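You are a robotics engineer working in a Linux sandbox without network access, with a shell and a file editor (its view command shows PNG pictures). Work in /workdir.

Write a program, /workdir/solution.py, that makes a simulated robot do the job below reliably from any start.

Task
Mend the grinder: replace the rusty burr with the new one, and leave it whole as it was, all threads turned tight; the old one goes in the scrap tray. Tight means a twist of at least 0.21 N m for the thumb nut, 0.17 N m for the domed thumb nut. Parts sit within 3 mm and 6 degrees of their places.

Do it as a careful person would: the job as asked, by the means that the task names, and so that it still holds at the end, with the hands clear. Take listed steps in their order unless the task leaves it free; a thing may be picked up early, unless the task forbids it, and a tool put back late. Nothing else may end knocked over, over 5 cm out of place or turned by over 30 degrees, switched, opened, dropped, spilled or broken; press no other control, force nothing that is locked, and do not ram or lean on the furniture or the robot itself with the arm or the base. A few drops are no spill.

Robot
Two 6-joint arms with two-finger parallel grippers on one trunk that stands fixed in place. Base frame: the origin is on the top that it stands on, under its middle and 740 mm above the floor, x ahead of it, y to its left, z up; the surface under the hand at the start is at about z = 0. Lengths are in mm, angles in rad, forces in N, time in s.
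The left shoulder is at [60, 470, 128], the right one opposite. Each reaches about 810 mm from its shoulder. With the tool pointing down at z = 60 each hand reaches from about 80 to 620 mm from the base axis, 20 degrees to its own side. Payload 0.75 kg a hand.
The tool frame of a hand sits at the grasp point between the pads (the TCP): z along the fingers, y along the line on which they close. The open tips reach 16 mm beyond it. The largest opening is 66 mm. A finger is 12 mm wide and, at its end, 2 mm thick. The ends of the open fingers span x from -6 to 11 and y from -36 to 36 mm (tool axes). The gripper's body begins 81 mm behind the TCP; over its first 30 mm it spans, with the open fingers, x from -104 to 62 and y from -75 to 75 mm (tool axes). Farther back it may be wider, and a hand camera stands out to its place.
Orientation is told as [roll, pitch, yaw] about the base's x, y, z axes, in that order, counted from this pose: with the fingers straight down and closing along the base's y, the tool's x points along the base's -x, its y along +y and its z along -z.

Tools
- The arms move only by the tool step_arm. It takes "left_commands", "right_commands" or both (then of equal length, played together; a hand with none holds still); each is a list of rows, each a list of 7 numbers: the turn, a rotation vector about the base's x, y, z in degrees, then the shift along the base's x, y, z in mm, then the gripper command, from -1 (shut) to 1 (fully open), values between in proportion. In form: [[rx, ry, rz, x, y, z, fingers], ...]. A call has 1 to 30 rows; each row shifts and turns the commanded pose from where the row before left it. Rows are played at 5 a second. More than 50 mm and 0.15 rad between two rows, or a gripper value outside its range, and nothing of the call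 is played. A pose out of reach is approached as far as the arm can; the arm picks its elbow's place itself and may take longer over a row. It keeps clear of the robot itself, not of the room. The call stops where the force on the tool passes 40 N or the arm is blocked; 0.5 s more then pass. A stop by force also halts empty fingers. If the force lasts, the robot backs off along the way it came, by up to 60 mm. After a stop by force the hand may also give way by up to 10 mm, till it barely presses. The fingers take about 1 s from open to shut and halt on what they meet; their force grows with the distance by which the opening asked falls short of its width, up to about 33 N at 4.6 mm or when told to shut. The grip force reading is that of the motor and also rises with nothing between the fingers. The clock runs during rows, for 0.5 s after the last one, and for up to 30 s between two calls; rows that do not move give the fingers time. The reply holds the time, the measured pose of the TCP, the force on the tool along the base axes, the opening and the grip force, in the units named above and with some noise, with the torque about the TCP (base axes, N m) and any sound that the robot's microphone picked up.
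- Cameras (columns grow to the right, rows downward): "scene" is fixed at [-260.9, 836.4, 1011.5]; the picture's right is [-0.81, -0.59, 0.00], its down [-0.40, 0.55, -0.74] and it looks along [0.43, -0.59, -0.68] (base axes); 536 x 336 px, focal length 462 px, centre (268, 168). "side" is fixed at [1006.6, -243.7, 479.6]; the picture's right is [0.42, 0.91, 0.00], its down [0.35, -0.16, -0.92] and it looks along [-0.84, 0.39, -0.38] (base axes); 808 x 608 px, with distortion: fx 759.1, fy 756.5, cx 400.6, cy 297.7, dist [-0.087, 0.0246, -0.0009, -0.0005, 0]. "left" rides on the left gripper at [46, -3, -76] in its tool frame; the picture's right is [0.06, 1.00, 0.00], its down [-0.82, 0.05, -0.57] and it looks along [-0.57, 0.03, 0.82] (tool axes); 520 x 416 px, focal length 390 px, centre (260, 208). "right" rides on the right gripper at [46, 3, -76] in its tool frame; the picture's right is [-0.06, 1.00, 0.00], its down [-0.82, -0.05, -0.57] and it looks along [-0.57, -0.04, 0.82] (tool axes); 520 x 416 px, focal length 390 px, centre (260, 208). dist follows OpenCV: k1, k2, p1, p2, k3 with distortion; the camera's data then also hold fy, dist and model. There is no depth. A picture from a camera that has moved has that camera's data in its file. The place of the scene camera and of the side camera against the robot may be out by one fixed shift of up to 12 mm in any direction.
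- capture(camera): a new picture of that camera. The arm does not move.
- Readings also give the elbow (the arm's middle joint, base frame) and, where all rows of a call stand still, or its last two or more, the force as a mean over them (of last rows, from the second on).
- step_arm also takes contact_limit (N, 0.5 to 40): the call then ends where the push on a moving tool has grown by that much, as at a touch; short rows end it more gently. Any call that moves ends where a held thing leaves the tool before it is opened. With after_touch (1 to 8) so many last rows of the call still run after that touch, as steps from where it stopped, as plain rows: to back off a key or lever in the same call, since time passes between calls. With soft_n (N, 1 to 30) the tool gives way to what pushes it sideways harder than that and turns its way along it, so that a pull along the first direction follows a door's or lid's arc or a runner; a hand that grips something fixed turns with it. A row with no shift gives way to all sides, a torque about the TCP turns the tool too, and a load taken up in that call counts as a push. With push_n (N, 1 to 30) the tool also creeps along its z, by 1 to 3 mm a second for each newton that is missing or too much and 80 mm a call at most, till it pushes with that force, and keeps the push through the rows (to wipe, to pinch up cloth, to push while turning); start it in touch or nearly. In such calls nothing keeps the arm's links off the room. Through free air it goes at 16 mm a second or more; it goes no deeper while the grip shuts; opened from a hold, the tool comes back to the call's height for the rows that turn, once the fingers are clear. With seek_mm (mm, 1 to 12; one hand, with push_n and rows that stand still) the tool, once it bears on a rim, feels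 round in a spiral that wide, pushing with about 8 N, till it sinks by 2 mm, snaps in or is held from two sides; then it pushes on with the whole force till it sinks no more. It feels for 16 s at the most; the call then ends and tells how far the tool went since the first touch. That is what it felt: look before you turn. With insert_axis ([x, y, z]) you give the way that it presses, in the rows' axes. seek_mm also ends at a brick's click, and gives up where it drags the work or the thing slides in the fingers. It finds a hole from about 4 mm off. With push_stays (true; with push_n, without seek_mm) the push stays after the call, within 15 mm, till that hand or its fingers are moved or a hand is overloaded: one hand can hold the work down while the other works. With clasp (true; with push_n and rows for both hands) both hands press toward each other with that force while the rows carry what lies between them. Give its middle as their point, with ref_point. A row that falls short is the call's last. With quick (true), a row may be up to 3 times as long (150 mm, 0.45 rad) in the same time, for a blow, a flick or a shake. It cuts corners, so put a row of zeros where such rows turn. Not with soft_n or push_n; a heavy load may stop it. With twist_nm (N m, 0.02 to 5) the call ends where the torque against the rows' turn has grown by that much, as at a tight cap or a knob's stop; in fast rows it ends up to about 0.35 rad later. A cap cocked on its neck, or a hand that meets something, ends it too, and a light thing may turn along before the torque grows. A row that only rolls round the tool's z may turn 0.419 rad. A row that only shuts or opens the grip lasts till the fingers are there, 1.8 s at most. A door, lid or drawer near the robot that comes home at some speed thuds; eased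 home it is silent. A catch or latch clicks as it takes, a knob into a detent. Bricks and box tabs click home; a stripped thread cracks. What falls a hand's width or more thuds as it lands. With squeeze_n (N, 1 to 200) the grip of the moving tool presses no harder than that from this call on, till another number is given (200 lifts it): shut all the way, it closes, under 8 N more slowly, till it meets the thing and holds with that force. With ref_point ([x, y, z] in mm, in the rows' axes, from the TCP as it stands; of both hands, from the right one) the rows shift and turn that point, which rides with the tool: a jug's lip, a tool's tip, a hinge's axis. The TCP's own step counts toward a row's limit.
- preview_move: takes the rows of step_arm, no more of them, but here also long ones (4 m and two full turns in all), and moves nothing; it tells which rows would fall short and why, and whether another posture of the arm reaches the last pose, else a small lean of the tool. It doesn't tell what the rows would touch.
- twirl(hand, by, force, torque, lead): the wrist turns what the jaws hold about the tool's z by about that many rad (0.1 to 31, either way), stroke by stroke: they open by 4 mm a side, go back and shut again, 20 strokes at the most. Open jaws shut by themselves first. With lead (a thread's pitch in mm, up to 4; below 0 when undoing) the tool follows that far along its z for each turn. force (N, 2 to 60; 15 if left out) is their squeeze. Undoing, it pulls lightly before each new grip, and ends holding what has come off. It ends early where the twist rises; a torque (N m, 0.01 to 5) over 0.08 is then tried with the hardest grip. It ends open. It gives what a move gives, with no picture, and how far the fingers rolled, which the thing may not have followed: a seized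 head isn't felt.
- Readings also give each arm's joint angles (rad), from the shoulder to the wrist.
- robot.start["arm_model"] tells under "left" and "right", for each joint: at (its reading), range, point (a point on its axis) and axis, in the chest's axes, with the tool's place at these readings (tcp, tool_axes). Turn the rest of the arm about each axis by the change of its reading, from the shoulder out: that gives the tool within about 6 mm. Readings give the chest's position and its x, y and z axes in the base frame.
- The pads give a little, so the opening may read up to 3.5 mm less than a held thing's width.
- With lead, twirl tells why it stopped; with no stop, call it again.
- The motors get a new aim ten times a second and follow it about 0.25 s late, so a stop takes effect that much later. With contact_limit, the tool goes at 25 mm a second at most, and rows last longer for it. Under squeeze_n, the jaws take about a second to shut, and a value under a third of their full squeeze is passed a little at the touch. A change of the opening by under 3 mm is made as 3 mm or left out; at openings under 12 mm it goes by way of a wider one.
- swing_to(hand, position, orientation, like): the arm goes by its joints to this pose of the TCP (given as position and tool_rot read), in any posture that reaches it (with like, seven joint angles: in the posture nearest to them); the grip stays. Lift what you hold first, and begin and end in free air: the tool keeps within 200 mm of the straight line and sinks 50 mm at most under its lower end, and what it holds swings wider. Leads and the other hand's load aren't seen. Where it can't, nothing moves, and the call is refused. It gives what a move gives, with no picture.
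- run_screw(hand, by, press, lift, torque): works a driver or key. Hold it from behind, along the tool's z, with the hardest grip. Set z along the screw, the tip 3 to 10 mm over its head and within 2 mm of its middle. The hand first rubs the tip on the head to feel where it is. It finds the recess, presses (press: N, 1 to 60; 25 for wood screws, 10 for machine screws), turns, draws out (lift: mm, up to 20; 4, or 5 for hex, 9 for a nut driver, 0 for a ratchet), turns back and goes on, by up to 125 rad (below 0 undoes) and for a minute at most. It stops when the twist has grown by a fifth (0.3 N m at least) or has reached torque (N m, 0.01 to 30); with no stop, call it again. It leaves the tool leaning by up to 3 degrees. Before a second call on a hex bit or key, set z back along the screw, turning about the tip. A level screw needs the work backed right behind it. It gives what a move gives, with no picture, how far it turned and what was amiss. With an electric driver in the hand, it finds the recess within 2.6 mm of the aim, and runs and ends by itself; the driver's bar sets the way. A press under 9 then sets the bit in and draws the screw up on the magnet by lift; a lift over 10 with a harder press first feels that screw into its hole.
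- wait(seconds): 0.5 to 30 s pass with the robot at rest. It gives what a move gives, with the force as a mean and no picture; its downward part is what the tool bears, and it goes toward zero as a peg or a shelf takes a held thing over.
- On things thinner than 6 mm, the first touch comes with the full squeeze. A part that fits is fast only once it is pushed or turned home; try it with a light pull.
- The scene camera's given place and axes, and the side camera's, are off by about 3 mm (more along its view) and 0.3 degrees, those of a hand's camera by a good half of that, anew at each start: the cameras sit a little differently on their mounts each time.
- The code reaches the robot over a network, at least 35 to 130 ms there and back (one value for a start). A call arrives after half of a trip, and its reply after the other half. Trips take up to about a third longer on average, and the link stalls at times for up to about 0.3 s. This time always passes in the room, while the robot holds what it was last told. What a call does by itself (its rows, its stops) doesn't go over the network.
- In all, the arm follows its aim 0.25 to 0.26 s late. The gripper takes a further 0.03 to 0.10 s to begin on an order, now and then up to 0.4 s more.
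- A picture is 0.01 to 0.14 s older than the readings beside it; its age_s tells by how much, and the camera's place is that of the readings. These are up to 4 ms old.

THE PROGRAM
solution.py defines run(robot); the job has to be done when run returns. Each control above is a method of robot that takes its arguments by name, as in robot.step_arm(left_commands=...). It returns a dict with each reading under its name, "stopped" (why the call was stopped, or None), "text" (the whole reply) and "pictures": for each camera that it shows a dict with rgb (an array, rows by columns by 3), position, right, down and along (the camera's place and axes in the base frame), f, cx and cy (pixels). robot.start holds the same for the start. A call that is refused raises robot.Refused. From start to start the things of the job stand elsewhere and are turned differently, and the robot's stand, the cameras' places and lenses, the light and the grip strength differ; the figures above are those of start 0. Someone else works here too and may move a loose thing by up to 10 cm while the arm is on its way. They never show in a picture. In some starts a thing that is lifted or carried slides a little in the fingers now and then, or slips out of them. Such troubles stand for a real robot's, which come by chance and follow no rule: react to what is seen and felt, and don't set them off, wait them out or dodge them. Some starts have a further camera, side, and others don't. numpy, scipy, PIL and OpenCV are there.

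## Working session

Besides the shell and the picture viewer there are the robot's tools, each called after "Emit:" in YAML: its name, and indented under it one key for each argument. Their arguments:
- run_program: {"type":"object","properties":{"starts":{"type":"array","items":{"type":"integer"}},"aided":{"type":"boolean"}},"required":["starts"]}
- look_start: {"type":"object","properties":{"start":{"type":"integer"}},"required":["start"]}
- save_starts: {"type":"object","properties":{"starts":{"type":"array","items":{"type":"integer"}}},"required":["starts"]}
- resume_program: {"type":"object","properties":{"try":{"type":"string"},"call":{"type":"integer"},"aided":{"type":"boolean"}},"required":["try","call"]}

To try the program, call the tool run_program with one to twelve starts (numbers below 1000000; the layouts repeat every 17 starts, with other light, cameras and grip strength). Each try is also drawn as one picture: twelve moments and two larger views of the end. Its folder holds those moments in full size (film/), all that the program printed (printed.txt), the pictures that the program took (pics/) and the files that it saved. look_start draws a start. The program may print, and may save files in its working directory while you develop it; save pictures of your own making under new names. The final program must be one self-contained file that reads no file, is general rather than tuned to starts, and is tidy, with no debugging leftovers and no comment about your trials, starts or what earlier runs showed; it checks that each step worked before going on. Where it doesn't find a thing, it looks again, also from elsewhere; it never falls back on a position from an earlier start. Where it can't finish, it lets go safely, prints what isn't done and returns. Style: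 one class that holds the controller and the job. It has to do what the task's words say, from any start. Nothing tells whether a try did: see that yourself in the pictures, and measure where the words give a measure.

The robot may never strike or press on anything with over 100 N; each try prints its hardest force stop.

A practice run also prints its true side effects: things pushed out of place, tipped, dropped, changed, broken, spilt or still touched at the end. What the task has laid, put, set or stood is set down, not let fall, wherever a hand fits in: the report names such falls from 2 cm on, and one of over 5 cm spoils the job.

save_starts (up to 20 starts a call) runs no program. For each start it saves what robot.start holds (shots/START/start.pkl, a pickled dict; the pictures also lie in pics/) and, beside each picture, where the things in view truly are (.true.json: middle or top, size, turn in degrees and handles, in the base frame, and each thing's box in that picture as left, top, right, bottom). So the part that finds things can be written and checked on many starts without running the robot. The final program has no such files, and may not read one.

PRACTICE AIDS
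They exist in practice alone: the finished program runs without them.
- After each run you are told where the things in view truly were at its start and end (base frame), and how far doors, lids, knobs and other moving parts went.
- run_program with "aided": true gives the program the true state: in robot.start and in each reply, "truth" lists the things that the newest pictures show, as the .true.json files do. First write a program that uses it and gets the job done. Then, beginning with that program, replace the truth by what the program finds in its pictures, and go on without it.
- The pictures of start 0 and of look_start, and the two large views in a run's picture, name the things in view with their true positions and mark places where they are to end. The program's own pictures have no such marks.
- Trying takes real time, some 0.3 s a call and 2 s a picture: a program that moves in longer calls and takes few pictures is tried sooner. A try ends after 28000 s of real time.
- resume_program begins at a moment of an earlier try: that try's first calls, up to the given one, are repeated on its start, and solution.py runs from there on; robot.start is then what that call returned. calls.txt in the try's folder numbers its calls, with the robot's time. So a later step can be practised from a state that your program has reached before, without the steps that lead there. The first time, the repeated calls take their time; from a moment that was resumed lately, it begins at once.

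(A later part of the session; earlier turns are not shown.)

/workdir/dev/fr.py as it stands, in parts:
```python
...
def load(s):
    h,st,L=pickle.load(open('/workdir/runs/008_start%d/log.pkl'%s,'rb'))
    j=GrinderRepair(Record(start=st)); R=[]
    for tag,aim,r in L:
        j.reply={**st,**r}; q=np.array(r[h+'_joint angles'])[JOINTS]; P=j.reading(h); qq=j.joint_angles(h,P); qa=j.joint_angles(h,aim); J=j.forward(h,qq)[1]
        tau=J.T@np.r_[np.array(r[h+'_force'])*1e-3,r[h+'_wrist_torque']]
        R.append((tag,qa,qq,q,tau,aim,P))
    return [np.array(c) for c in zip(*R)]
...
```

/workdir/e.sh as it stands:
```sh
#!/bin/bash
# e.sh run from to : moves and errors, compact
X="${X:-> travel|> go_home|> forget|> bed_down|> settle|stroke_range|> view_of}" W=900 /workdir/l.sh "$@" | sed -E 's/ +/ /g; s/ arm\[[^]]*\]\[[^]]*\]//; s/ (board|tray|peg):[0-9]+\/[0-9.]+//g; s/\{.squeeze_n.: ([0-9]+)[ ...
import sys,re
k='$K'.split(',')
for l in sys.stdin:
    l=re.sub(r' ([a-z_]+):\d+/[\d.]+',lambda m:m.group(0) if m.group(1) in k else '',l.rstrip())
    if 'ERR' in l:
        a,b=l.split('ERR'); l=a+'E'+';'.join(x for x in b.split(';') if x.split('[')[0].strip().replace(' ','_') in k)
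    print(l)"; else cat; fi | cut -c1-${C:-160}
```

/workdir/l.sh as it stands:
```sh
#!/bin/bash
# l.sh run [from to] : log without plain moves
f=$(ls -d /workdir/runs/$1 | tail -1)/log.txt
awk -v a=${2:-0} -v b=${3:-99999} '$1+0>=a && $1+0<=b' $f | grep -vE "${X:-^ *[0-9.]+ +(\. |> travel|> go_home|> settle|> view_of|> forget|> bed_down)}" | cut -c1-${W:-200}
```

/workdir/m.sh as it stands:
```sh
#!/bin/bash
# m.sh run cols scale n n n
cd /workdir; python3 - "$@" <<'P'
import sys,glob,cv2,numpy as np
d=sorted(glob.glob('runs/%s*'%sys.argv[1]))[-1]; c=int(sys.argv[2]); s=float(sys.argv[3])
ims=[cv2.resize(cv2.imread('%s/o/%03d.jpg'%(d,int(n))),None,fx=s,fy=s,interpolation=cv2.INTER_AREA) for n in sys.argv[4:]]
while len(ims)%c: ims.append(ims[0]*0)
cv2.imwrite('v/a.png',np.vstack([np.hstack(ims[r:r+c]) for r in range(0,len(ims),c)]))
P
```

```bash
cd /workdir && X='> travel|> go_home|> forget|> bed_down|stroke_range|> view_of' K=body,crank,domed_nut C=190 ./e.sh 014_start5 280 425
```

```text
 286.3 . r29 [284.3 -433.9 295.8] y0 l1 F[2.5 -0.3 -0.2] T-0.01 w66.0 miss[4.3 -1.7 5.8][0.3 -0.5 0.0]
 291.7 . l24 [348.5 92.6 208.8] y-5 l2 F[1.4 -1.5 0.1] T0.04 w36.6 miss[1.0 1.0 -9.2][1.6 0.1 -0.2]
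 291.7 #30 l body:57/0.71 crank:103/0.72 E body[6.4 -0.2 0.0] y-0.1; crank[7.9 -0.5 2.9] y0.2 t0/6
 294.2 . l8 [348.8 92.4 204.6] y-5 l0 F[-1.7 2.8 -3.0] T0.00 w36.6 miss[1.4 1.0 1.6][-0.1 -0.0 0.2]
 294.2 #31 l body:55/0.73 crank:110/0.79 E body[6.4 -0.2 0.0] y-0.1; crank[7.9 -0.5 2.9] y0.2 t0/6
 297.0 . l10 [346.8 93.3 188.3] y-5 l0 F[-4.5 7.1 -4.2] T-0.02 w36.6 miss[-0.5 2.0 1.3][-0.0 0.3 0.2]
 297.0 #32 l body:52/0.81 crank:126/0.74 E body[6.4 -0.2 0.0] y-0.2; crank[7.9 -0.5 2.9] y0.2 t0/6
 299.7 . l9 [346.4 91.3 174.7] y-5 l0 F[-0.5 -0.1 0.5] T-0.01 w36.6 miss[-1.0 -0.0 1.7][-0.1 -0.3 -0.2]
 299.7 > settle(left, [347.3 91.4 173.0], 1.00, 1.50)
 299.7 #33 l body:53/0.85 crank:144/0.66 E body[6.3 -0.2 0.0] y-0.2; crank[7.8 -0.4 2.9] y0.1 t0/6
 302.4 . l8 [347.0 90.2 171.1] y-5 l0 F[-1.2 2.1 -2.7] T-0.01 w36.6 miss[-0.3 -1.2 -2.0][0.1 0.0 -0.0]
 304.6 . l8 [347.2 91.8 172.3] y-5 l0 F[-4.7 6.3 -4.8] T0.00 w36.6 miss[-0.1 0.4 -0.8][0.1 0.1 0.1]
 305.7 . l1 [347.2 91.8 172.5] y-5 l0 F[-3.0 4.6 0.5] T-0.02 w20.4 sq200
 305.7 > lift(left, crank)
 308.3 . l10 [346.9 92.4 183.0] y-5 l0 F[-0.1 -0.8 -1.2] T-0.01 w20.4 miss[-0.3 0.4 -1.5][0.2 0.2 -0.1]
 310.9 . l10 [347.4 92.1 194.1] y-5 l0 F[0.7 -1.8 -0.2] T-0.01 w20.4 miss[0.1 0.2 -0.9][0.2 0.1 0.1]
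 310.9 < bring = left
 310.9 > set_down(left, crank, _)
 310.9 #34 l body:40/0.83 crank:148/0.80 E body[6.3 -0.2 0.0] y-0.2; crank[7.7 -1.1 2.0] y0.8 t1/6
 317.7 . l28 [371.3 282.4 63.3] y-31 l1 F[3.7 -2.6 -1.3] T-0.02 w20.4 miss[-1.4 0.9 3.3][-1.2 -0.1 -0.0]
 317.7 #35 l crank:148/0.92 E crank[6.1 3.1 2.2] y-0.6 t3/5
 320.7 . l11 [371.1 281.9 36.9] y-31 l3 F[2.7 -0.9 -1.1] T0.03 w20.4 miss[-1.7 0.5 1.6][-0.3 0.1 -0.1]
 320.7 > sink(left, _, -16)
 323.4 . l10 [373.7 280.4 31.5] y-31 l3 F[-2.1 1.7 4.3] T-0.04 w20.4 miss[0.9 -1.0 5.9][-0.3 -0.6 -0.1]
 323.4 < sink = False
 323.4 > let_go(left, crank, None)
 324.1 . l1 [373.8 280.5 31.6] y-31 l3 F[3.2 -2.1 0.0] T-0.06 w20.4
 325.1 . l1 [373.8 280.0 31.5] y-31 l3 F[4.0 -1.9 0.2] T-0.03 w36.6
 327.7 . l10 [372.6 280.0 48.2] y-31 l2 F[-0.9 0.7 -1.7] T0.07 w36.6 miss[-1.2 -0.0 0.7][-0.2 -0.0 0.0]
 327.7 #36 l crank:132/0.89 E crank[6.0 2.1 -0.1] y-0.5 t0/0
 330.5 . l10 [373.2 279.8 75.5] y-31 l3 F[-1.7 0.8 -1.9] T0.04 w36.6 miss[-0.6 -0.2 -1.0][0.2 0.1 0.1]
 330.5 #37 l crank:116/0.88 E crank[5.8 2.1 -0.1] y-0.4 t0/0
 331.5 . l1 [373.3 279.5 76.1] y-31 l3 F[-1.8 1.8 -1.8] T0.05 w36.6
 331.5 ==== step 3 call 136 wall 653 cpu 29: on crank
 331.5 > bring(crank, _)
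 331.5 plan crank 0.0s: left yaw -29 lean 0
 331.5 > take(left, crank, [0.0 3.0 19.0])
 331.5 > approach(left, crank, _, 20)
 334.1 . l10 [375.7 279.7 78.1] y-29 l1 F[2.7 0.1 -0.4] T-0.04 w36.6 miss[2.2 -0.9 2.2][-0.2 -0.6 -0.1]
 334.1 #38 l crank:98/0.86 E crank[5.7 2.0 -0.2] y-0.4 t0/0
 336.9 . l10 [373.4 280.9 61.0] y-29 l0 F[0.8 -0.5 -1.5] T0.02 w36.6 miss[-0.1 0.4 0.0][0.0 0.0 -0.0]
 336.9 #39 l crank:115/0.92 E crank[5.7 1.9 -0.1] y-0.3 t0/0
 339.8 . l10 [372.6 281.4 44.8] y-29 l0 F[-1.6 1.1 0.3] T0.00 w36.6 miss[-0.9 0.9 -0.1][-0.1 0.0 -0.0]
 339.8 #40 l crank:131/0.91 E crank[5.7 1.9 -0.1] y-0.3 t0/0
 342.4 . l9 [373.7 280.0 32.4] y-29 l0 F[-2.2 1.5 -1.5] T0.00 w36.6 miss[0.2 -0.4 1.4][0.0 -0.0 0.1]
 342.4 > settle(left, [373.5 280.5 31.0], 1.00, 1.50)
 342.4 #41 l crank:148/0.92 E crank[5.7 1.9 -0.1] y-0.3 t0/0
 343.6 . l1 [373.6 280.2 32.2] y-29 l0 F[0.9 0.0 0.0] T0.01 w20.4 sq200
 343.6 > lift(left, crank)
 346.6 . l12 [372.4 280.8 52.7] y-29 l0 F[0.8 -1.2 -1.4] T0.01 w20.4 miss[-1.2 0.6 -1.5][0.1 0.3 -0.0]
 346.6 < bring = left
 346.6 > insert(left, crank)
 346.6 > line_up(left, crank, _)
 346.6 #42 l crank:136/0.93 E crank[6.0 3.2 0.1] y-0.7 t0/1
 353.2 . l29 [351.4 90.4 208.2] y-6 l2 F[-5.3 8.5 -6.3] T-0.06 w20.4 miss[3.3 -1.0 -6.5][1.4 -0.3 -0.0]
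 353.2 #43 l body:39/0.71 crank:137/0.87 E body[6.4 -0.2 0.0] y-0.1; crank[7.7 -0.8 -0.2] y1.3 t2/2
 355.7 . l8 [347.1 90.2 206.3] y-6 l2 F[-2.4 2.4 -1.5] T-0.03 w20.4 miss[-0.6 -1.2 1.7][-0.1 -0.2 -0.1]
 355.7 #44 l body:39/0.79 crank:137/0.85 E body[6.3 -0.2 0.0] y-0.2; crank[8.0 -0.5 -0.0] y1.0 t0/2
 358.4 . l9 [347.1 92.0 196.5] y-6 l2 F[-3.3 5.5 -4.0] T-0.05 w20.4 miss[-0.5 0.5 -0.5][0.4 0.2 0.1]
 358.4 #45 l body:39/0.82 crank:137/0.84 E body[6.3 -0.2 0.0] y-0.3; crank[7.5 -0.7 0.0] y1.1 t1/2
 360.9 . l8 [347.3 90.4 197.1] y-6 l2 F[1.2 -1.6 -1.6] T-0.02 w20.4 miss[-0.2 -1.0 0.1][-0.2 0.1 0.1]
 360.9 > sink(left, _, 12.50)
 363.5 . l10 [347.4 91.8 186.2] y-6 l2 F[1.5 -1.7 1.5] T0.03 w20.4 miss[-0.1 0.4 0.2][0.2 -0.1 -0.0]
 363.5 < sink = True
 363.5 > sink(left, _, 4.50)
 363.5 #46 l body:37/0.85 crank:137/0.85 E body[6.3 -0.2 0.0] y-0.3; crank[7.6 -0.7 -0.1] y0.8 t0/3
 366.2 . l9 [347.9 91.3 178.4] y-7 l2 F[1.0 -1.9 0.8] T-0.05 w20.4 miss[0.4 -0.2 0.4][-0.1 0.0 -0.1]
 366.2 < sink = True
 366.2 > sink(left, _, -6.50)
 366.2 #47 l body:47/0.75 crank:138/0.83 E body[6.3 -0.2 0.0] y-0.3; crank[7.3 -1.0 0.9] y0.7 t0/3
 369.0 . l10 [348.2 91.4 172.5] y-6 l3 F[3.7 -4.5 5.1] T-0.04 w20.4 miss[0.6 0.0 5.7][-0.5 -0.6 0.1]
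 369.0 < sink = False
 369.0 > let_go(left, crank, body)
 369.0 #48 l body:69/0.83 crank:134/0.82 E body[6.3 -0.3 0.0] y-0.3; crank[7.4 -1.0 1.1] y0.8 t1/3
 370.1 . l1 [348.1 91.5 172.7] y-7 l3 F[3.2 -3.7 0.2] T0.00 w20.4
 371.1 . l1 [347.9 91.4 172.7] y-7 l3 F[1.8 -2.5 0.6] T-0.03 w36.6
 373.7 . l10 [347.2 91.5 188.1] y-7 l3 F[0.8 -0.5 -0.3] T0.04 w36.6 miss[-0.7 0.1 -0.6][0.1 -0.0 0.0]
 373.7 #49 l body:40/0.81 crank:124/0.80 E body[6.3 -0.2 0.0] y-0.3; crank[7.3 -0.3 1.1] y0.7 t4/6
 376.8 . l11 [347.4 90.9 216.3] y-6 l3 F[0.2 -0.9 -1.0] T0.00 w36.6 miss[-0.5 -0.4 -1.4][0.2 -0.0 0.1]
 376.8 #50 l body:57/0.80 crank:97/0.88 E body[6.2 -0.2 0.0] y-0.3; crank[7.1 -0.3 0.9] y0.6 t4/6
 377.8 . l1 [347.4 90.8 216.6] y-7 l3 F[1.3 -1.2 -0.9] T0.00 w36.6
 377.8 ==== step 4 call 167 wall 741 cpu 31: on dome
 377.8 > bring(domed nut, _)
 377.8 plan domed nut 0.0s: left yaw -75 lean 0
 377.8 > take(left, domed nut, [0.0 0.0 20.5])
 377.8 > approach(left, domed nut, _, 20)
 383.7 . l26 [236.9 -32.6 76.0] y-75 l1 F[2.6 -8.4 1.9] T0.01 w33.6 miss[-0.2 2.4 -1.5][-1.1 1.0 -0.1]
 383.7 #51 l body:4/0.40 domed_nut:62/0.72 E domed nut[4.0 0.3 -0.6] t0/0
 386.3 . l9 [236.2 -32.5 60.3] y-75 l1 F[-1.0 5.4 -1.4] T0.01 w33.6 miss[-0.8 2.2 -2.1][0.6 0.1 -0.2]
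 386.3 #52 l body:1/0.16 domed_nut:76/0.81 E domed nut[4.0 0.3 -0.6] t0/0
 388.9 . l9 [236.8 -34.4 47.5] y-75 l0 F[1.4 -4.6 0.4] T0.00 w33.6 miss[-0.2 0.3 1.0][0.0 -0.1 0.0]
 388.9 #53 l domed_nut:84/0.85 E domed nut[3.9 0.4 -0.6] t0/0
 391.5 . l9 [237.8 -34.2 34.2] y-75 l0 F[0.6 -1.3 -0.4] T-0.05 w33.6 miss[0.9 0.3 1.7][-0.3 0.0 0.2]
 391.5 > settle(left, [236.9 -34.6 32.5], 1.00, 1.50)
 391.5 #54 l domed_nut:91/0.90 E domed nut[3.9 0.4 -0.6] t0/0
 392.7 . l1 [237.3 -34.1 34.0] y-75 l0 F[0.7 -2.4 0.2] T-0.07 w23.7 sq200
 392.7 > lift(left, domed nut)
 395.7 . l12 [236.8 -32.3 55.2] y-75 l0 F[-3.0 9.3 -2.5] T-0.04 w23.7 miss[-0.5 1.8 -0.8][0.3 -0.0 -0.0]
 395.7 > follow(_, domed nut)
 395.7 match domed nut n=1 reach 4 0.2s: 0.37[236.9 -32.6 43.6]
 395.7 match domed nut n=60 reach 10 0.1s: 0.47[237.8 -37.3 36.7] 0.44[237.3 -37.4 36.4] 0.44[238.6 -37.6 36.1]
 395.7 < bring = left
 395.7 > catch_thread(left, domed nut)
 395.7 > line_up(left, domed nut, _)
 395.7 #55 l domed_nut:50/0.78 E domed nut[5.1 -4.0 -7.1] t30/0
 410.7 . l62 [346.0 92.4 224.6] y104 l26 F[-2.2 2.1 -4.3] T0.05 w23.7 miss[3.1 -3.7 0.8][2.9 1.4 -0.0]
 410.7 > follow(_, domed nut)
 410.7 match domed nut n=1 reach 4 0.1s: 0.30[348.2 87.9 206.0]
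 410.7 match domed nut n=60 reach 10 0.2s: 0.45[346.1 87.7 208.9] 0.45[346.5 87.9 208.2] 0.44[347.3 86.4 206.1]
 410.7 #56 l body:96/0.96 crank:11/0.67 domed_nut:58/0.78 E body[5.8 -0.6 0.0] y-0.4; domed nut[4.8 0.5 -5.8] t11/28
 410.7 !! SETBACK the domed nut has shifted in the fingers
 410.7 > recover()
 410.7 > put_away(left)
 410.7 > lift(left, domed nut)
 414.5 . l12 [349.8 92.3 248.2] y104 l27 F[-3.4 3.3 -5.8] T-0.01 w23.7 miss[0.4 1.5 -1.1][0.5 -0.2 0.2]
 414.5 > set_down(left, domed nut, _)
 414.5 #57 l body:96/0.95 crank:3/0.29 domed_nut:60/0.76 E body[5.8 -0.6 0.0] y-0.4; domed nut[4.9 0.2 -6.2] t11/27
```

```bash
cd /workdir && ./m.sh 014_start5 2 0.9 54 55 56 69; cat dev/off.py; grep -h "follow(_, " runs/014_start*/log.txt | awk '{print $3,$4,$5}' | sort | uniq -c
```

```text
import sys,glob; sys.path.insert(0,'/workdir/dev')
from dbg import *
def folder(run): return sorted(glob.glob('/workdir/runs/%s'%run) or glob.glob('/workdir/runs/%s*'%run))[-1]
def record(run,n): return pickle.load(open(folder(run)+'/s/%03d.pkl'%n,'rb'))
def restore(run,n,when='after',cls=GrinderRepair):
    st=pickle.load(open(folder(run)+'/s/start.pkl','rb')); r=record(run,n); snap=r[when]
    j=cls(Record(start=st)); j.reply=snap['reply']
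    for name,(on,pose,known) in snap['things'].items():
        t=j.things[name]; t.on,t.pose,t.known=on,pose.copy(),known
    j.covariance=snap['cov'].astype(float)
    v=j.as_view(r['hand'],r['picture']); v.truth=r['truth']
    return j,v
def ray(j,v,uv,name):
    cam=inverse(j.where(name))@j.where(v.hand+' camera')
    return cam[:3,3],cam[:3,:3]@np.r_[(np.array(uv,float)-v.centre)/v.f,1]
def on_plane(j,v,uv,name,z):
    e,d=ray(j,v,uv,name); return e+d*(z-e[2])/d[2]
def zoom(j,v,names,centre,half,s):
    c=project(v,j.where(v.hand+' camera'),centre); x0,y0=np.clip(np.round(c-half).astype(int),0,v.size-2*np.array(half)*np.ones(2,int))
    hx,hy=np.array(half)*np.ones(2,int)
    im=cv2.resize((255*(v.rgb[y0:y0+2*hy,x0:x0+2*hx,::-1]/255.)**.65).astype(np.uint8),None,fx=s,fy=s,interpolation=cv2.INTER_CUBIC)
    if names:
        seen=j.edges_in(v,names,spacing=3.5)
        for p in seen.pixels: cv2.circle(im,tuple(int(round(a*16)) for a in (p-(x0,y0)+.5)*s-.5),14,(0,255,0),-1,cv2.LINE_AA,4)
    cv2.putText(im,'%d,%d'%(x0,y0),(4,16),0,.5,(0,255,255),1)
    return im
def sheet(ims,c):
    H=max(i.shape[0] for i in ims); W=max(i.shape[1] for i in ims)
    ims=[np.pad(i,((0,H-i.shape[0]),(0,W-i.shape[1]),(0,0))) for i in ims]
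    while len(ims)%c: ims.append(ims[0]*0)
    cv2.imwrite('/workdir/v/a.png',np.vstack([np.hstack(ims[r:r+c]) for r in range(0,len(ims),c)]))
     10 follow(_, body) 
      3 follow(_, crank) 
     14 follow(_, domed nut)
      3 follow(_, first nut)
      5 follow(_, second nut)
```

View /workdir/v/a.png

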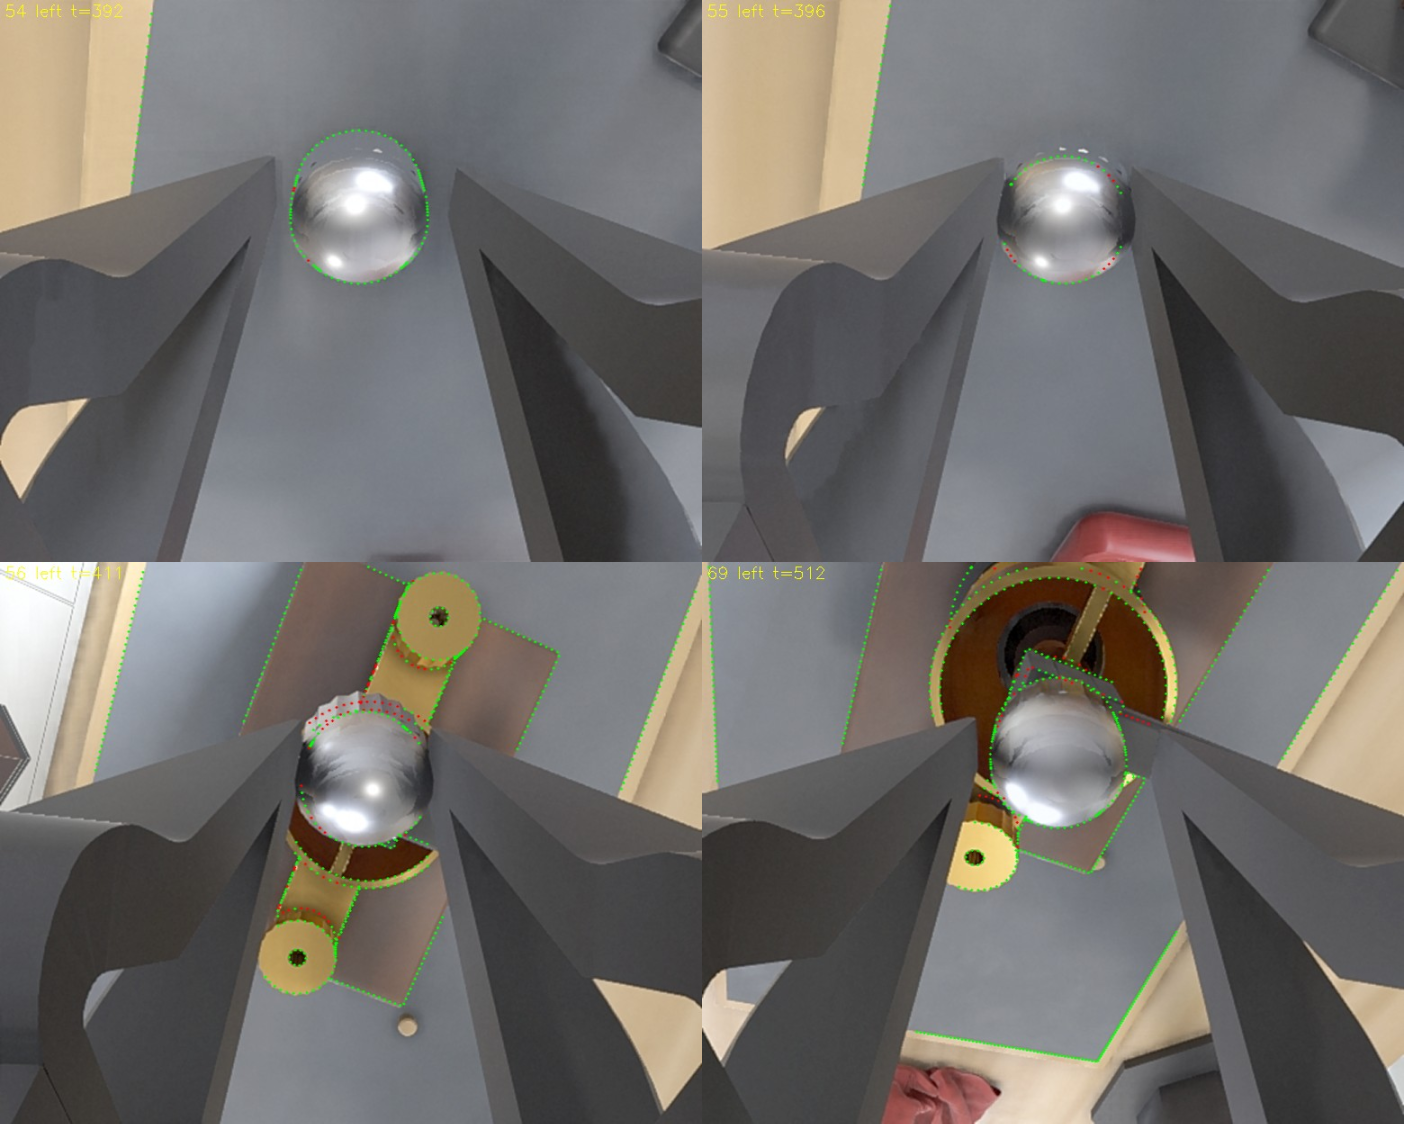

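```bash
cd /workdir && for s in 0 1 2 3 5 6 7 9 10 11 13 15; do echo "== $s"; grep -A4 "follow(_, " runs/014_start$s/log.txt | grep -E "match|#" | sed -E 's/ +/ /g; s/ arm\[[^]]*\]\[[^]]*\]//; s/ (board|tray|peg|ring|hopper|rusty_burr):[0-9]+\/[0-9.]+//g; s/match ([a-z ]+) n=[0-9]+ reach [0-9]+ [0-9.]+s: ([0-9.]+\[[^]]*\]).*/\1 \2/' | awk '/#/{print p, substr($0,1,170); p=""; next}{$1=""; p=p $0}' | cut -c1-260; done
```

```text
== 0
== 1
 body 0.45[398.3 36.0 92.0] body 0.45[398.3 36.0 92.0] domed nut 0.26[482.8 -43.8 26.8] domed nut 0.31[459.8 -38.1 26.8] crank 0.16[365.2 30.3 171.9] crank 0.25[358.8 28.3 171.9]  656.4 #76 l body:75/0.66 first_nut:47/0.68 second_nut:33/0.85 crank:85/0.34 ERR 
== 2
 domed nut 0.38[204.4 -26.3 48.1] domed nut 0.47[206.3 -30.0 40.7]  236.8 #26 l domed_nut:57/0.72 ERR domed nut[0.4 -6.6 -5.8] t36/1
== 3
 second nut 0.14[383.0 9.9 128.4] second nut 0.53[384.5 -1.0 128.4]  481.3 #31 l body:56/0.12 second_nut:93/0.87 crank:21/0.08 domed_nut:12/0.01 ERR body[11.2 13.7 -0.0] y-9.7; second nut[2.0 -1.8 0.5] t3/0
== 5
 domed nut 0.39[226.5 -31.3 48.5] domed nut 0.54[227.1 -35.9 40.7]  235.6 #25 l domed_nut:52/0.70 ERR domed nut[3.7 -5.9 -8.3] t35/0
 domed nut 0.37[236.9 -32.6 43.6] domed nut 0.47[237.8 -37.3 36.7] domed nut 0.30[348.2 87.9 206.0] domed nut 0.45[346.1 87.7 208.9]  410.7 #56 l body:96/0.96 first_nut:57/0.82 second_nut:76/0.86 crank:11/0.67 domed_nut:58/0.78 ERR body[5.8 -0.6 0.0] y-0.4; do
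 domed nut 0.36[368.2 282.0 42.3] domed nut 0.47[370.3 281.3 38.5] domed nut 0.41[347.2 89.4 200.4] domed nut 0.50[346.9 89.2 201.3]  474.7 #66 l body:109/0.96 first_nut:52/0.83 second_nut:79/0.84 crank:28/0.55 domed_nut:67/0.84 ERR body[6.9 -0.8 0.0] y-0.7; d
 domed nut 0.55[346.3 93.2 188.4] domed nut 0.56[346.2 93.4 188.3]  481.2 #68 l body:106/0.83 first_nut:26/0.68 crank:63/0.85 domed_nut:69/0.54 ERR body[6.9 0.7 0.0] y-0.6; domed nut[7.4 -1.5 1.2] t0/7
== 6
 first nut 0.09[392.2 193.2 127.0] first nut 0.49[388.8 199.0 127.0]  250.1 #24 l body:61/0.36 first_nut:136/0.83 ERR body[-3.6 1.0 0.0] y-1.5; first nut[-4.4 5.7 0.1] t0/0
 first nut 0.17[389.1 198.7 128.2] first nut 0.52[393.5 198.4 128.2]  302.0 #25 l body:58/0.09 first_nut:136/0.79 crank:2/0.03 ERR body[-6.8 0.3 0.0] y-0.3; first nut[-3.6 4.5 0.5] t0/0
== 7
== 9
 domed nut 0.41[359.6 147.4 54.6] domed nut 0.46[362.5 145.6 49.7]  260.1 #26 l body:30/0.79 domed_nut:64/0.66 ERR body[-1.9 -8.8 0.0] y0.4; domed nut[-2.7 -8.1 -0.6] t1/2
 crank 0.45[269.2 -0.1 196.0] crank 0.57[266.2 -2.7 188.6]  301.5 #33 l body:45/0.82 first_nut:89/0.82 second_nut:89/0.85 crank:304/0.73 ERR body[-2.1 -8.5 0.0] y0.2; crank[-2.9 -9.0 -2.1] y-0.5 t7/6
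 domed nut 0.35[362.6 143.1 44.1] domed nut 0.43[364.1 140.9 40.4] domed nut 0.38[295.1 17.8 201.6] domed nut 0.50[295.2 17.8 202.2]  416.2 #57 l body:104/0.80 first_nut:40/0.79 second_nut:80/0.85 crank:113/0.71 domed_nut:54/0.79 ERR body[-2.9 -8.1 0.0] y0.3; 
 domed nut 0.37[359.5 146.0 56.3] domed nut 0.45[356.1 149.2 60.2]  434.4 #59 l body:33/0.62 domed_nut:54/0.58 ERR body[-2.6 -8.3 0.0] y0.2; domed nut[-0.1 -9.2 -2.2] t1/13
 domed nut 0.17[362.1 141.5 22.4] domed nut 0.47[361.2 140.4 22.4]  459.5 #62 l body:28/0.06 domed_nut:63/0.69 ERR body[-2.2 -7.8 0.0] y0.3; domed nut[-1.6 -9.8 -0.6] t0/0
== 10
== 11
 body 0.52[266.0 43.5 92.0] body 0.52[266.0 43.5 92.0]  117.9 #18 r body:155/0.48 second_nut:132/0.76 ERR body[2.6 -1.9 0.0] y0.5; second nut[2.8 -1.8 0.5] t0/0
 body 0.53[265.4 43.1 92.0] body 0.53[265.4 43.1 92.0]  145.3 #19 r body:149/0.49 second_nut:138/0.78 ERR body[2.6 -2.0 0.0] y0.4; second nut[2.8 -1.9 -0.2] t0/0
 body 0.53[265.0 43.6 92.0] body 0.53[265.0 43.6 92.0]  177.0 #20 r body:154/0.48 second_nut:135/0.79 ERR body[2.6 -2.1 0.0] y0.5; second nut[3.8 -2.0 0.0] t0/0
 body 0.28[263.5 44.0 92.0] body 0.44[264.5 40.8 92.0] second nut 0.53[258.1 -22.2 127.3] second nut 0.53[258.1 -22.2 127.3]  268.2 #22 r body:139/0.56 second_nut:138/0.77 ERR body[3.5 -1.8 0.0] y-0.1; second nut[3.9 -1.5 0.6] t0/0
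 body 0.52[263.4 41.3 92.0] body 0.52[263.4 41.3 92.0]  303.4 #26 r body:159/0.48 second_nut:132/0.82 ERR body[3.3 -0.7 0.0] y-0.3; second nut[3.5 -1.5 1.2] t0/0
 body 0.33[260.3 41.5 92.0] body 0.48[260.4 38.9 92.0] second nut 0.59[252.1 -23.4 128.4] second nut 0.59[252.1 -23.4 128.4]  439.4 #39 r body:162/0.74 second_nut:97/0.81 crank:117/0.48 ERR body[2.8 -1.4 0.0] y0.1; second nut[3.2 -1.8 0.8] t1/0
== 13
 domed nut 0.40[236.3 79.9 51.9] domed nut 0.45[236.5 74.9 44.0]  244.8 #25 l body:1/0.00 domed_nut:77/0.68 ERR domed nut[0.1 3.0 -0.4] t2/1
 crank 0.11[234.2 167.3 29.9] crank 0.23[227.1 170.2 29.9]  301.3 #34 l crank:118/0.27
== 15
 body 0.52[333.6 -37.8 92.0] body 0.52[333.6 -37.8 92.0]  108.5 #15 r body:159/0.47 second_nut:107/0.78 ERR body[-0.7 -1.7 -0.0] y-0.3; second nut[0.0 -2.0 0.5] t0/0
 body 0.49[332.7 -38.0 92.0] body 0.52[332.4 -38.6 92.0]  154.6 #18 r body:158/0.45 second_nut:136/0.76 ERR body[0.2 -1.2 -0.0] y0.4; second nut[0.6 -0.7 -0.5] t0/0
 body 0.56[331.7 -37.3 92.0] body 0.56[331.7 -37.3 92.0]  312.2 #25 r body:159/0.43 second_nut:130/0.82 ERR body[1.2 1.4 -0.0] y0.8; second nut[1.8 1.3 -0.1] t0/0
 second nut 0.12[355.0 -99.0 128.4] second nut 0.59[352.0 -101.0 128.4]  421.3 #38 r body:169/0.64 second_nut:98/0.83 crank:111/0.57 ERR body[2.1 3.8 -0.0] y1.3; second nut[3.1 3.8 1.1] t1/0
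```

```bash
cd /workdir && X='> travel|> go_home|> forget|> bed_down|stroke_range|> view_of|match' K=domed_nut C=150 ./e.sh 014_start5 462 508;  X='> travel|> go_home|> forget|> bed_down|stroke_range|> view_of|match' K=domed_nut C=190 ./e.sh 014_start9 470 560 | awk '/> catch_thread/{f=1} f' | head -60
```

```text
 462.9 . l12 [368.3 281.8 52.4] y-35 l0 F[-2.0 0.6 -2.3] T0.06 w24.3 miss[-2.0 1.3 -2.1][0.1 0.3 0.1]
 462.9 > follow(_, domed nut)
 462.9 < bring = left
 462.9 > catch_thread(left, domed nut)
 462.9 > line_up(left, domed nut, _)
 462.9 #65 l domed_nut:59/0.66 E domed nut[11.4 4.0 -4.4] t35/0
 474.7 . l49 [345.7 94.4 213.3] y104 l31 F[0.3 -0.5 -1.1] T0.07 w24.3 miss[1.9 -2.7 -4.7][3.1 1.6 -0.2]
 474.7 > follow(_, domed nut)
 474.7 #66 l domed_nut:67/0.84 E domed nut[6.6 -0.6 -1.0] t36/32
 478.7 . l13 [346.2 89.7 204.4] y105 l5 F[5.4 -8.1 3.5] T0.05 w24.3 miss[0.7 -0.2 -1.9][0.3 0.2 0.2]
 478.7 #67 l domed_nut:71/0.91 E domed nut[7.7 0.3 0.9] t4/5
 481.2 . l8 [347.0 91.8 198.8] y105 l2 F[2.0 -2.9 0.0] T0.02 w24.0 miss[1.6 0.4 0.5][-0.1 -0.1 0.3]
 481.2 > follow(_, domed nut)
 481.2 #68 l domed_nut:69/0.54 E domed nut[7.4 -1.5 1.2] t0/7
 484.3 . l8 [344.9 92.2 198.8] y105 l1 F[-2.4 3.4 -3.3] T-0.03 w24.0 miss[-0.2 0.9 0.8][-0.2 0.1 0.0]
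 484.3 > sink(left, _, 0.00)
 486.7 . l9 [345.4 91.4 193.8] y105 l1 F[4.9 -5.8 4.2] T-0.02 w23.7 miss[0.3 0.1 1.1][-0.3 -0.1 0.1]
 489.1 . l9 [345.3 91.4 193.7] y105 l0 F[1.6 -1.8 4.1] T-0.01 w23.7 miss[0.2 0.1 7.2][-0.7 -0.8 0.1]
 489.1 < sink = False
 504.9 . l70 [345.4 92.1 190.7] y150 l2 F[2.8 -2.7 -2.2] T-0.02 w23.7 miss[0.1 0.5 -1.0][-0.8 0.8 0.5]
 504.9 > comes_free(left)
 507.1 . l8 [344.7 92.0 190.7] y150 l4 F[-7.1 9.4 -14.4] T0.07 w23.7 miss[-0.7 -0.1 -5.5][-0.0 1.3 0.1]
 507.9 . l1 [344.7 92.0 190.5] y150 l3 F[5.5 -9.2 8.9] T0.02 w23.7
 507.9 < comes_free = False
 507.9 > screw_on(left, domed nut)
 474.1 > catch_thread(left, domed nut)
 474.1 > line_up(left, domed nut, _)
 474.1 #66 l domed_nut:58/0.58 E domed nut[-1.7 -9.6 -0.6] t1/0
 480.8 . l27 [298.2 17.1 211.4] y-50 l1 F[3.5 -8.4 2.3] T-0.01 w23.7 miss[2.7 -6.4 -4.4][0.3 0.2 0.1]
 480.8 #67 l domed_nut:60/0.89 E domed nut[-3.8 -7.5 0.8] t1/1
 483.4 . l9 [296.3 24.2 206.6] y-50 l0 F[-2.6 3.5 -4.0] T-0.02 w23.7 miss[0.6 0.9 1.3][0.0 -0.2 -0.1]
 483.4 #68 l domed_nut:64/0.92 E domed nut[-3.7 -7.6 1.0] t1/1
 486.1 . l9 [295.2 23.4 195.4] y-50 l1 F[5.4 -11.4 3.7] T-0.01 w23.7 miss[-0.6 0.1 -2.2][0.1 -0.1 -0.1]
 486.1 #69 l domed_nut:65/0.92 E domed nut[-3.7 -7.4 1.7] t0/1
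 488.5 . l8 [295.8 23.8 197.3] y-50 l1 F[7.0 -10.6 5.1] T0.02 w23.7 miss[-0.1 0.6 -0.2][0.1 0.1 0.1]
 488.5 > sink(left, _, 0.00)
 491.1 . l10 [295.0 23.8 193.2] y-50 l1 F[1.8 -2.8 4.5] T0.00 w23.7 miss[-0.9 0.6 7.2][-0.9 -0.5 0.0]
 491.1 < sink = False
 497.1 . l27 [295.4 23.9 192.8] y-135 l2 F[-2.3 3.6 -7.6] T0.03 w23.7 miss[-0.2 0.7 1.6][0.6 0.1 0.2]
 497.1 > comes_free(left)
 499.3 . l8 [295.5 23.7 193.1] y-134 l3 F[4.8 -7.8 -1.1] T0.03 w23.7 miss[0.1 -0.2 -5.2][1.4 0.4 0.0]
 500.1 . l1 [295.5 23.8 193.1] y-135 l3 F[8.9 -16.3 8.5] T0.02 w23.7
 500.1 < comes_free = False
 500.1 > screw_on(left, domed nut)
 503.4 . l12 [296.1 24.4 189.5] y95 l3 F[0.2 -0.4 -2.3] T-0.04 w33.9
 503.4 > settle(left, [295.8 23.5 192.8], 1.00, 1.50)
 503.4 #70 l domed_nut:96/0.88 E domed nut[-3.4 -7.8 0.7] t0/0
 505.9 . l8 [295.4 24.2 197.0] y95 l1 F[-5.7 8.7 -5.6] T0.04 w33.9 miss[-0.4 0.7 4.2][0.4 -1.3 -0.0]
 508.1 . l8 [296.7 22.6 190.8] y96 l1 F[5.1 -9.7 4.3] T0.01 w33.9 miss[0.9 -0.9 -2.0][0.4 -0.5 0.2]
 510.3 . l8 [295.2 24.7 193.8] y95 l0 F[-4.4 6.5 -4.4] T0.01 w33.9 miss[-0.6 1.2 1.0][-0.0 -0.2 0.1]
 512.0 . l1 [295.1 25.0 194.1] y95 l0 F[-3.5 5.2 0.0] T-0.03 w24.3 sq12
 516.6 . l20 [294.4 23.9 193.2] y141 l1 F[1.0 -3.2 0.7] T0.05 w24.3 {'twist_nm': 0.14}
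 520.4 . l15 [296.3 24.2 186.3] y94 l1 F[1.6 -3.2 -1.3] T-0.01 w34.2
 520.4 > settle(left, [295.7 23.6 192.2], 1.00, 1.50)
 520.4 #71 l domed_nut:98/0.86 E domed nut[-2.6 -7.8 1.1] t1/0
 522.9 . l8 [296.0 24.0 193.1] y95 l0 F[-4.9 7.7 -4.7] T-0.01 w34.2 miss[0.4 0.4 0.9][0.2 -0.0 -0.1]
 524.5 . l1 [295.6 23.8 193.4] y95 l0 F[-1.7 2.5 -0.7] T0.03 w24.3 sq12
 529.0 . l20 [295.6 23.5 192.7] y141 l1 F[-1.9 2.5 -0.1] T0.04 w24.3 {'twist_nm': 0.14}
 532.8 . l15 [296.7 23.6 185.3] y94 l1 F[3.0 -3.4 -1.1] T0.02 w34.2
 532.8 > settle(left, [295.7 23.7 191.4], 1.00, 1.50)
 532.8 #72 l domed_nut:96/0.85 E domed nut[-2.6 -7.8 1.3] t1/0
 535.3 . l8 [296.2 23.1 190.2] y95 l0 F[2.2 -4.4 1.1] T-0.02 w34.2 miss[0.5 -0.6 -1.2][0.0 0.1 -0.0]
 536.9 . l1 [295.5 23.1 190.9] y95 l0 F[1.6 -4.4 1.0] T-0.02 w24.3 sq12
 541.5 . l20 [295.7 23.2 190.6] y141 l1 F[-2.2 3.9 0.0] T0.07 w24.3 {'twist_nm': 0.14}
 545.5 . l15 [296.8 24.0 185.5] y95 l1 F[3.4 -6.2 1.1] T-0.01 w34.2
 545.5 > settle(left, [295.8 23.7 190.6], 1.00, 1.50)
 545.5 #73 l domed_nut:97/0.87 E domed nut[-2.5 -7.9 0.5] t1/0
 548.0 . l8 [295.5 24.2 191.3] y95 l0 F[-4.6 7.1 -6.1] T0.01 w34.2 miss[-0.3 0.5 0.7][-0.0 -0.1 -0.0]
 549.5 . l1 [295.2 24.0 191.5] y95 l0 F[-1.0 2.0 0.0] T0.05 w24.3 sq12
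 554.2 . l20 [295.7 23.2 190.9] y141 l1 F[0.9 -0.9 0.0] T0.05 w24.3 {'twist_nm': 0.14}
 558.0 . l15 [296.8 23.6 184.3] y95 l1 F[-2.8 3.5 -5.2] T-0.01 w34.2
 558.0 > settle(left, [295.8 23.7 189.7], 1.00, 1.50)
 558.0 #74 l domed_nut:97/0.89 E domed nut[-2.5 -8.0 0.6] t1/0
```

```bash
cd /workdir && X='> travel|> go_home|> forget|> bed_down|stroke_range|> view_of|match' K=domed_nut C=260 ./e.sh 014_start9 410 474 ; for s in 5 9; do echo; grep -E "^ *[0-9.]+ +#" runs/014_start$s/log.txt | tail -1 | cut -c1-100; python3 - <<E
import pickle,glob
for f in sorted(glob.glob('/workdir/runs/014_start$s/s/0*.pkl')):
    r=pickle.load(open(f,'rb')); T={t['name']:t for t in r['truth'] or ()}
    if 'grinder crank' in T and 'spice grinder body' in T: c=T['grinder crank']; print('%d:%d/%d'%(r['n'],c['yaw']-T['spice grinder body']['yaw'],c.get('tilt',0)),end=' ')
E
done
```

```text
 416.2 . l59 [295.0 22.2 214.3] y96 l29 F[2.5 -3.0 0.0] T-0.04 w23.7 miss[1.2 -5.3 -3.8][1.1 -0.8 0.3]
 416.2 > follow(_, domed nut)
 416.2 #57 l domed_nut:54/0.79 E domed nut[-4.1 -8.0 -2.6] t42/30
 416.2 !! SETBACK the domed nut has shifted in the fingers
 416.2 > recover()
 416.2 > put_away(left)
 416.2 > lift(left, domed nut)
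 420.0 . l12 [294.6 21.4 233.1] y95 l30 F[-0.2 -1.3 -0.9] T-0.03 w23.7 miss[0.8 -0.7 0.6][-0.1 -0.1 -0.1]
 420.0 > set_down(left, domed nut, _)
 420.0 #58 l domed_nut:55/0.79 E domed nut[-4.9 -8.5 -2.9] t42/30
 434.4 . l61 [356.3 149.2 67.3] y-37 l13 F[-1.3 1.6 -2.1] T0.01 w23.7 miss[-3.5 2.8 3.9][-1.4 0.5 -0.4]
 434.4 > follow(_, domed nut)
 434.4 #59 l domed_nut:54/0.58 E domed nut[-0.1 -9.2 -2.2] t1/13
 437.9 . l11 [359.7 145.9 38.7] y-37 l13 F[2.3 -1.7 -0.6] T0.00 w23.7 miss[0.1 -0.7 0.2][-0.0 -0.1 -0.2]
 437.9 > sink(left, _, -16)
 440.4 . l10 [360.0 145.9 33.7] y-37 l14 F[-1.0 -0.6 3.2] T-0.04 w23.7 miss[0.4 -0.7 5.6][-0.4 -0.5 -0.4]
 440.4 < sink = False
 440.4 > let_go(left, domed nut, None)
 441.2 . l1 [359.8 146.0 33.8] y-37 l14 F[0.7 -1.0 -1.0] T-0.01 w23.7
 442.2 . l1 [359.8 146.0 33.8] y-37 l14 F[1.5 -1.2 -2.2] T0.00 w33.6
 444.8 . l10 [359.3 147.0 49.3] y-37 l14 F[-2.6 1.8 -1.6] T-0.01 w33.6 miss[-0.5 1.0 -0.5][-0.0 0.2 0.0]
 444.8 #60 l domed_nut:81/0.81 E domed nut[-0.7 -7.0 -0.6] t0/0
 447.7 . l11 [360.8 144.7 78.7] y-38 l14 F[0.7 -1.9 -1.5] T-0.01 w33.6 miss[1.0 -1.3 -0.1][0.0 -0.1 -0.4]
 447.7 > lower_away(left)
 447.7 > back_off(left)
 447.7 #61 l domed_nut:69/0.70 E domed nut[-1.0 -7.4 -0.6] t0/0
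 448.7 . l1 [360.8 145.1 79.3] y-38 l14 F[-1.7 2.6 -1.9] T-0.06 w33.6
 449.5 . l1 [360.9 145.0 79.4] y-38 l14 F[-1.2 1.3 -1.8] T-0.02 w33.6
 452.2 . l11 [362.1 144.2 94.2] y-38 l14 F[4.5 -3.9 0.3] T-0.04 w33.6 miss[1.4 -0.9 0.0][0.1 -0.2 0.2]
 455.4 . l13 [363.3 141.6 205.2] y-38 l14 F[2.0 -1.4 -1.2] T0.02 w33.6 miss[2.6 -3.5 0.2][0.0 -0.0 0.2]
 455.4 > bring(domed nut, _)
 455.4 plan domed nut 0.0s: left yaw -43 lean 0
 455.4 > take(left, domed nut, [0.0 0.0 20.5])
 455.4 > approach(left, domed nut, _, 20)
 459.5 . l17 [360.9 146.6 77.4] y-42 l0 F[1.3 -1.4 -1.2] T-0.03 w33.6 miss[-2.1 4.0 -0.1][0.1 -0.1 0.2]
 459.5 > follow(_, domed nut)
 459.5 #62 l domed_nut:63/0.69 E domed nut[-1.6 -9.8 -0.6] t0/0
 462.5 . l10 [362.1 139.9 62.5] y-43 l0 F[-1.6 2.0 -1.8] T-0.03 w33.6 miss[-0.3 -0.2 0.0][-0.1 0.3 -0.2]
 462.5 #63 l domed_nut:67/0.76 E domed nut[-1.5 -9.9 -0.6] t0/0
 465.2 . l10 [363.0 139.9 46.4] y-43 l0 F[5.0 -6.7 -0.2] T-0.01 w33.6 miss[0.5 -0.2 -0.1][-0.2 -0.1 -0.2]
 465.2 #64 l domed_nut:84/0.85 E domed nut[-1.4 -9.9 -0.6] t0/0
 467.8 . l9 [361.5 140.7 32.9] y-42 l0 F[-2.3 2.4 -2.0] T0.04 w33.6 miss[-1.0 0.6 0.4][0.1 0.0 0.2]
 467.8 > settle(left, [362.5 140.2 32.5], 1.00, 1.50)
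 467.8 #65 l domed_nut:92/0.86 E domed nut[-1.5 -9.8 -0.6] t0/0
 470.2 . l8 [361.7 140.1 32.7] y-43 l0 F[-2.8 2.9 -1.8] T0.00 w33.6 miss[-0.8 -0.0 0.2][0.1 0.0 0.1]
 471.1 . l1 [361.9 140.1 32.9] y-43 l0 F[-2.8 2.4 0.1] T-0.03 w23.7 sq200
 471.1 > lift(left, domed nut)

 611.7    #76 l arm[1.6 5.1 1.5][-3.8 0.2 1.2] board:166/0.98 body:117/0.90 ring:5/0.23 hopper:134/0
3:0/0 4:0/0 5:0/0 6:0/0 7:0/0 8:0/0 9:0/0 10:0/0 11:0/0 12:0/0 13:0/0 14:0/0 15:0/0 16:0/0 17:0/0 18:1/3 19:0/6 20:0/6 21:0/6 22:0/6 23:0/6 24:0/6 25:0/6 26:0/6 27:0/6 28:0/6 29:0/6 30:0/6 31:0/6 32:0/6 33:0/6 34:0/6 35:-24/5 36:-24/0 37:-24/0 38:-24/0 39:-24/0 40:-24/0 41:-24/0 42:-23/1 43:-2/2 44:-1/2 45:-1/2 46:-1/3 47:-1/3 48:-1/3 49:0/6 50:0/6 51:0/6 52:0/6 53:0/6 54:0/6 55:0/6 56:0/6 57:0/6 58:0/6 59:0/6 60:0/6 61:0/6 62:0/6 63:0/6 64:0/6 65:0/6 66:0/6 67:0/6 68:0/6 69:0/6 70:0/6 71:0/6 72:0/6 73:0/5 74:-3/2 75:-4/0 76:-4/0 
 665.3    #82 l arm[5.2 -1.7 1.3][3.1 1.1 2.1] board:86/0.68 body:121/0.84 new_burr:47/0.88 ring:2/0
3:0/0 4:0/0 5:0/0 6:0/0 7:0/0 8:0/0 9:0/0 10:0/0 11:0/0 12:0/0 13:0/0 14:0/0 15:0/0 16:0/0 17:0/0 18:1/3 19:0/6 20:0/6 21:0/6 22:0/6 23:0/6 24:0/6 25:0/6 26:0/6 27:0/6 28:0/6 29:0/6 30:0/6 31:0/6 32:0/6 33:1/6 34:1/6 35:79/1 36:80/0 37:80/0 38:80/0 39:80/0 40:80/0 41:80/0 42:80/0 43:1/2 44:0/0 45:0/0 46:0/0 47:0/1 48:0/1 49:0/2 50:0/6 51:0/6 52:0/6 53:0/6 54:0/6 55:0/6 56:0/6 57:0/6 58:0/6 59:0/6 60:0/6 61:0/6 62:0/6 63:0/6 64:0/6 65:0/6 66:0/6 67:0/6 68:0/6 69:0/6 70:0/6 71:0/6 72:0/6 73:0/6 74:0/6 75:-1/5 76:-4/2 77:-5/0 78:-5/0 79:-5/0 80:-5/0 81:-5/0 82:-5/0 
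```

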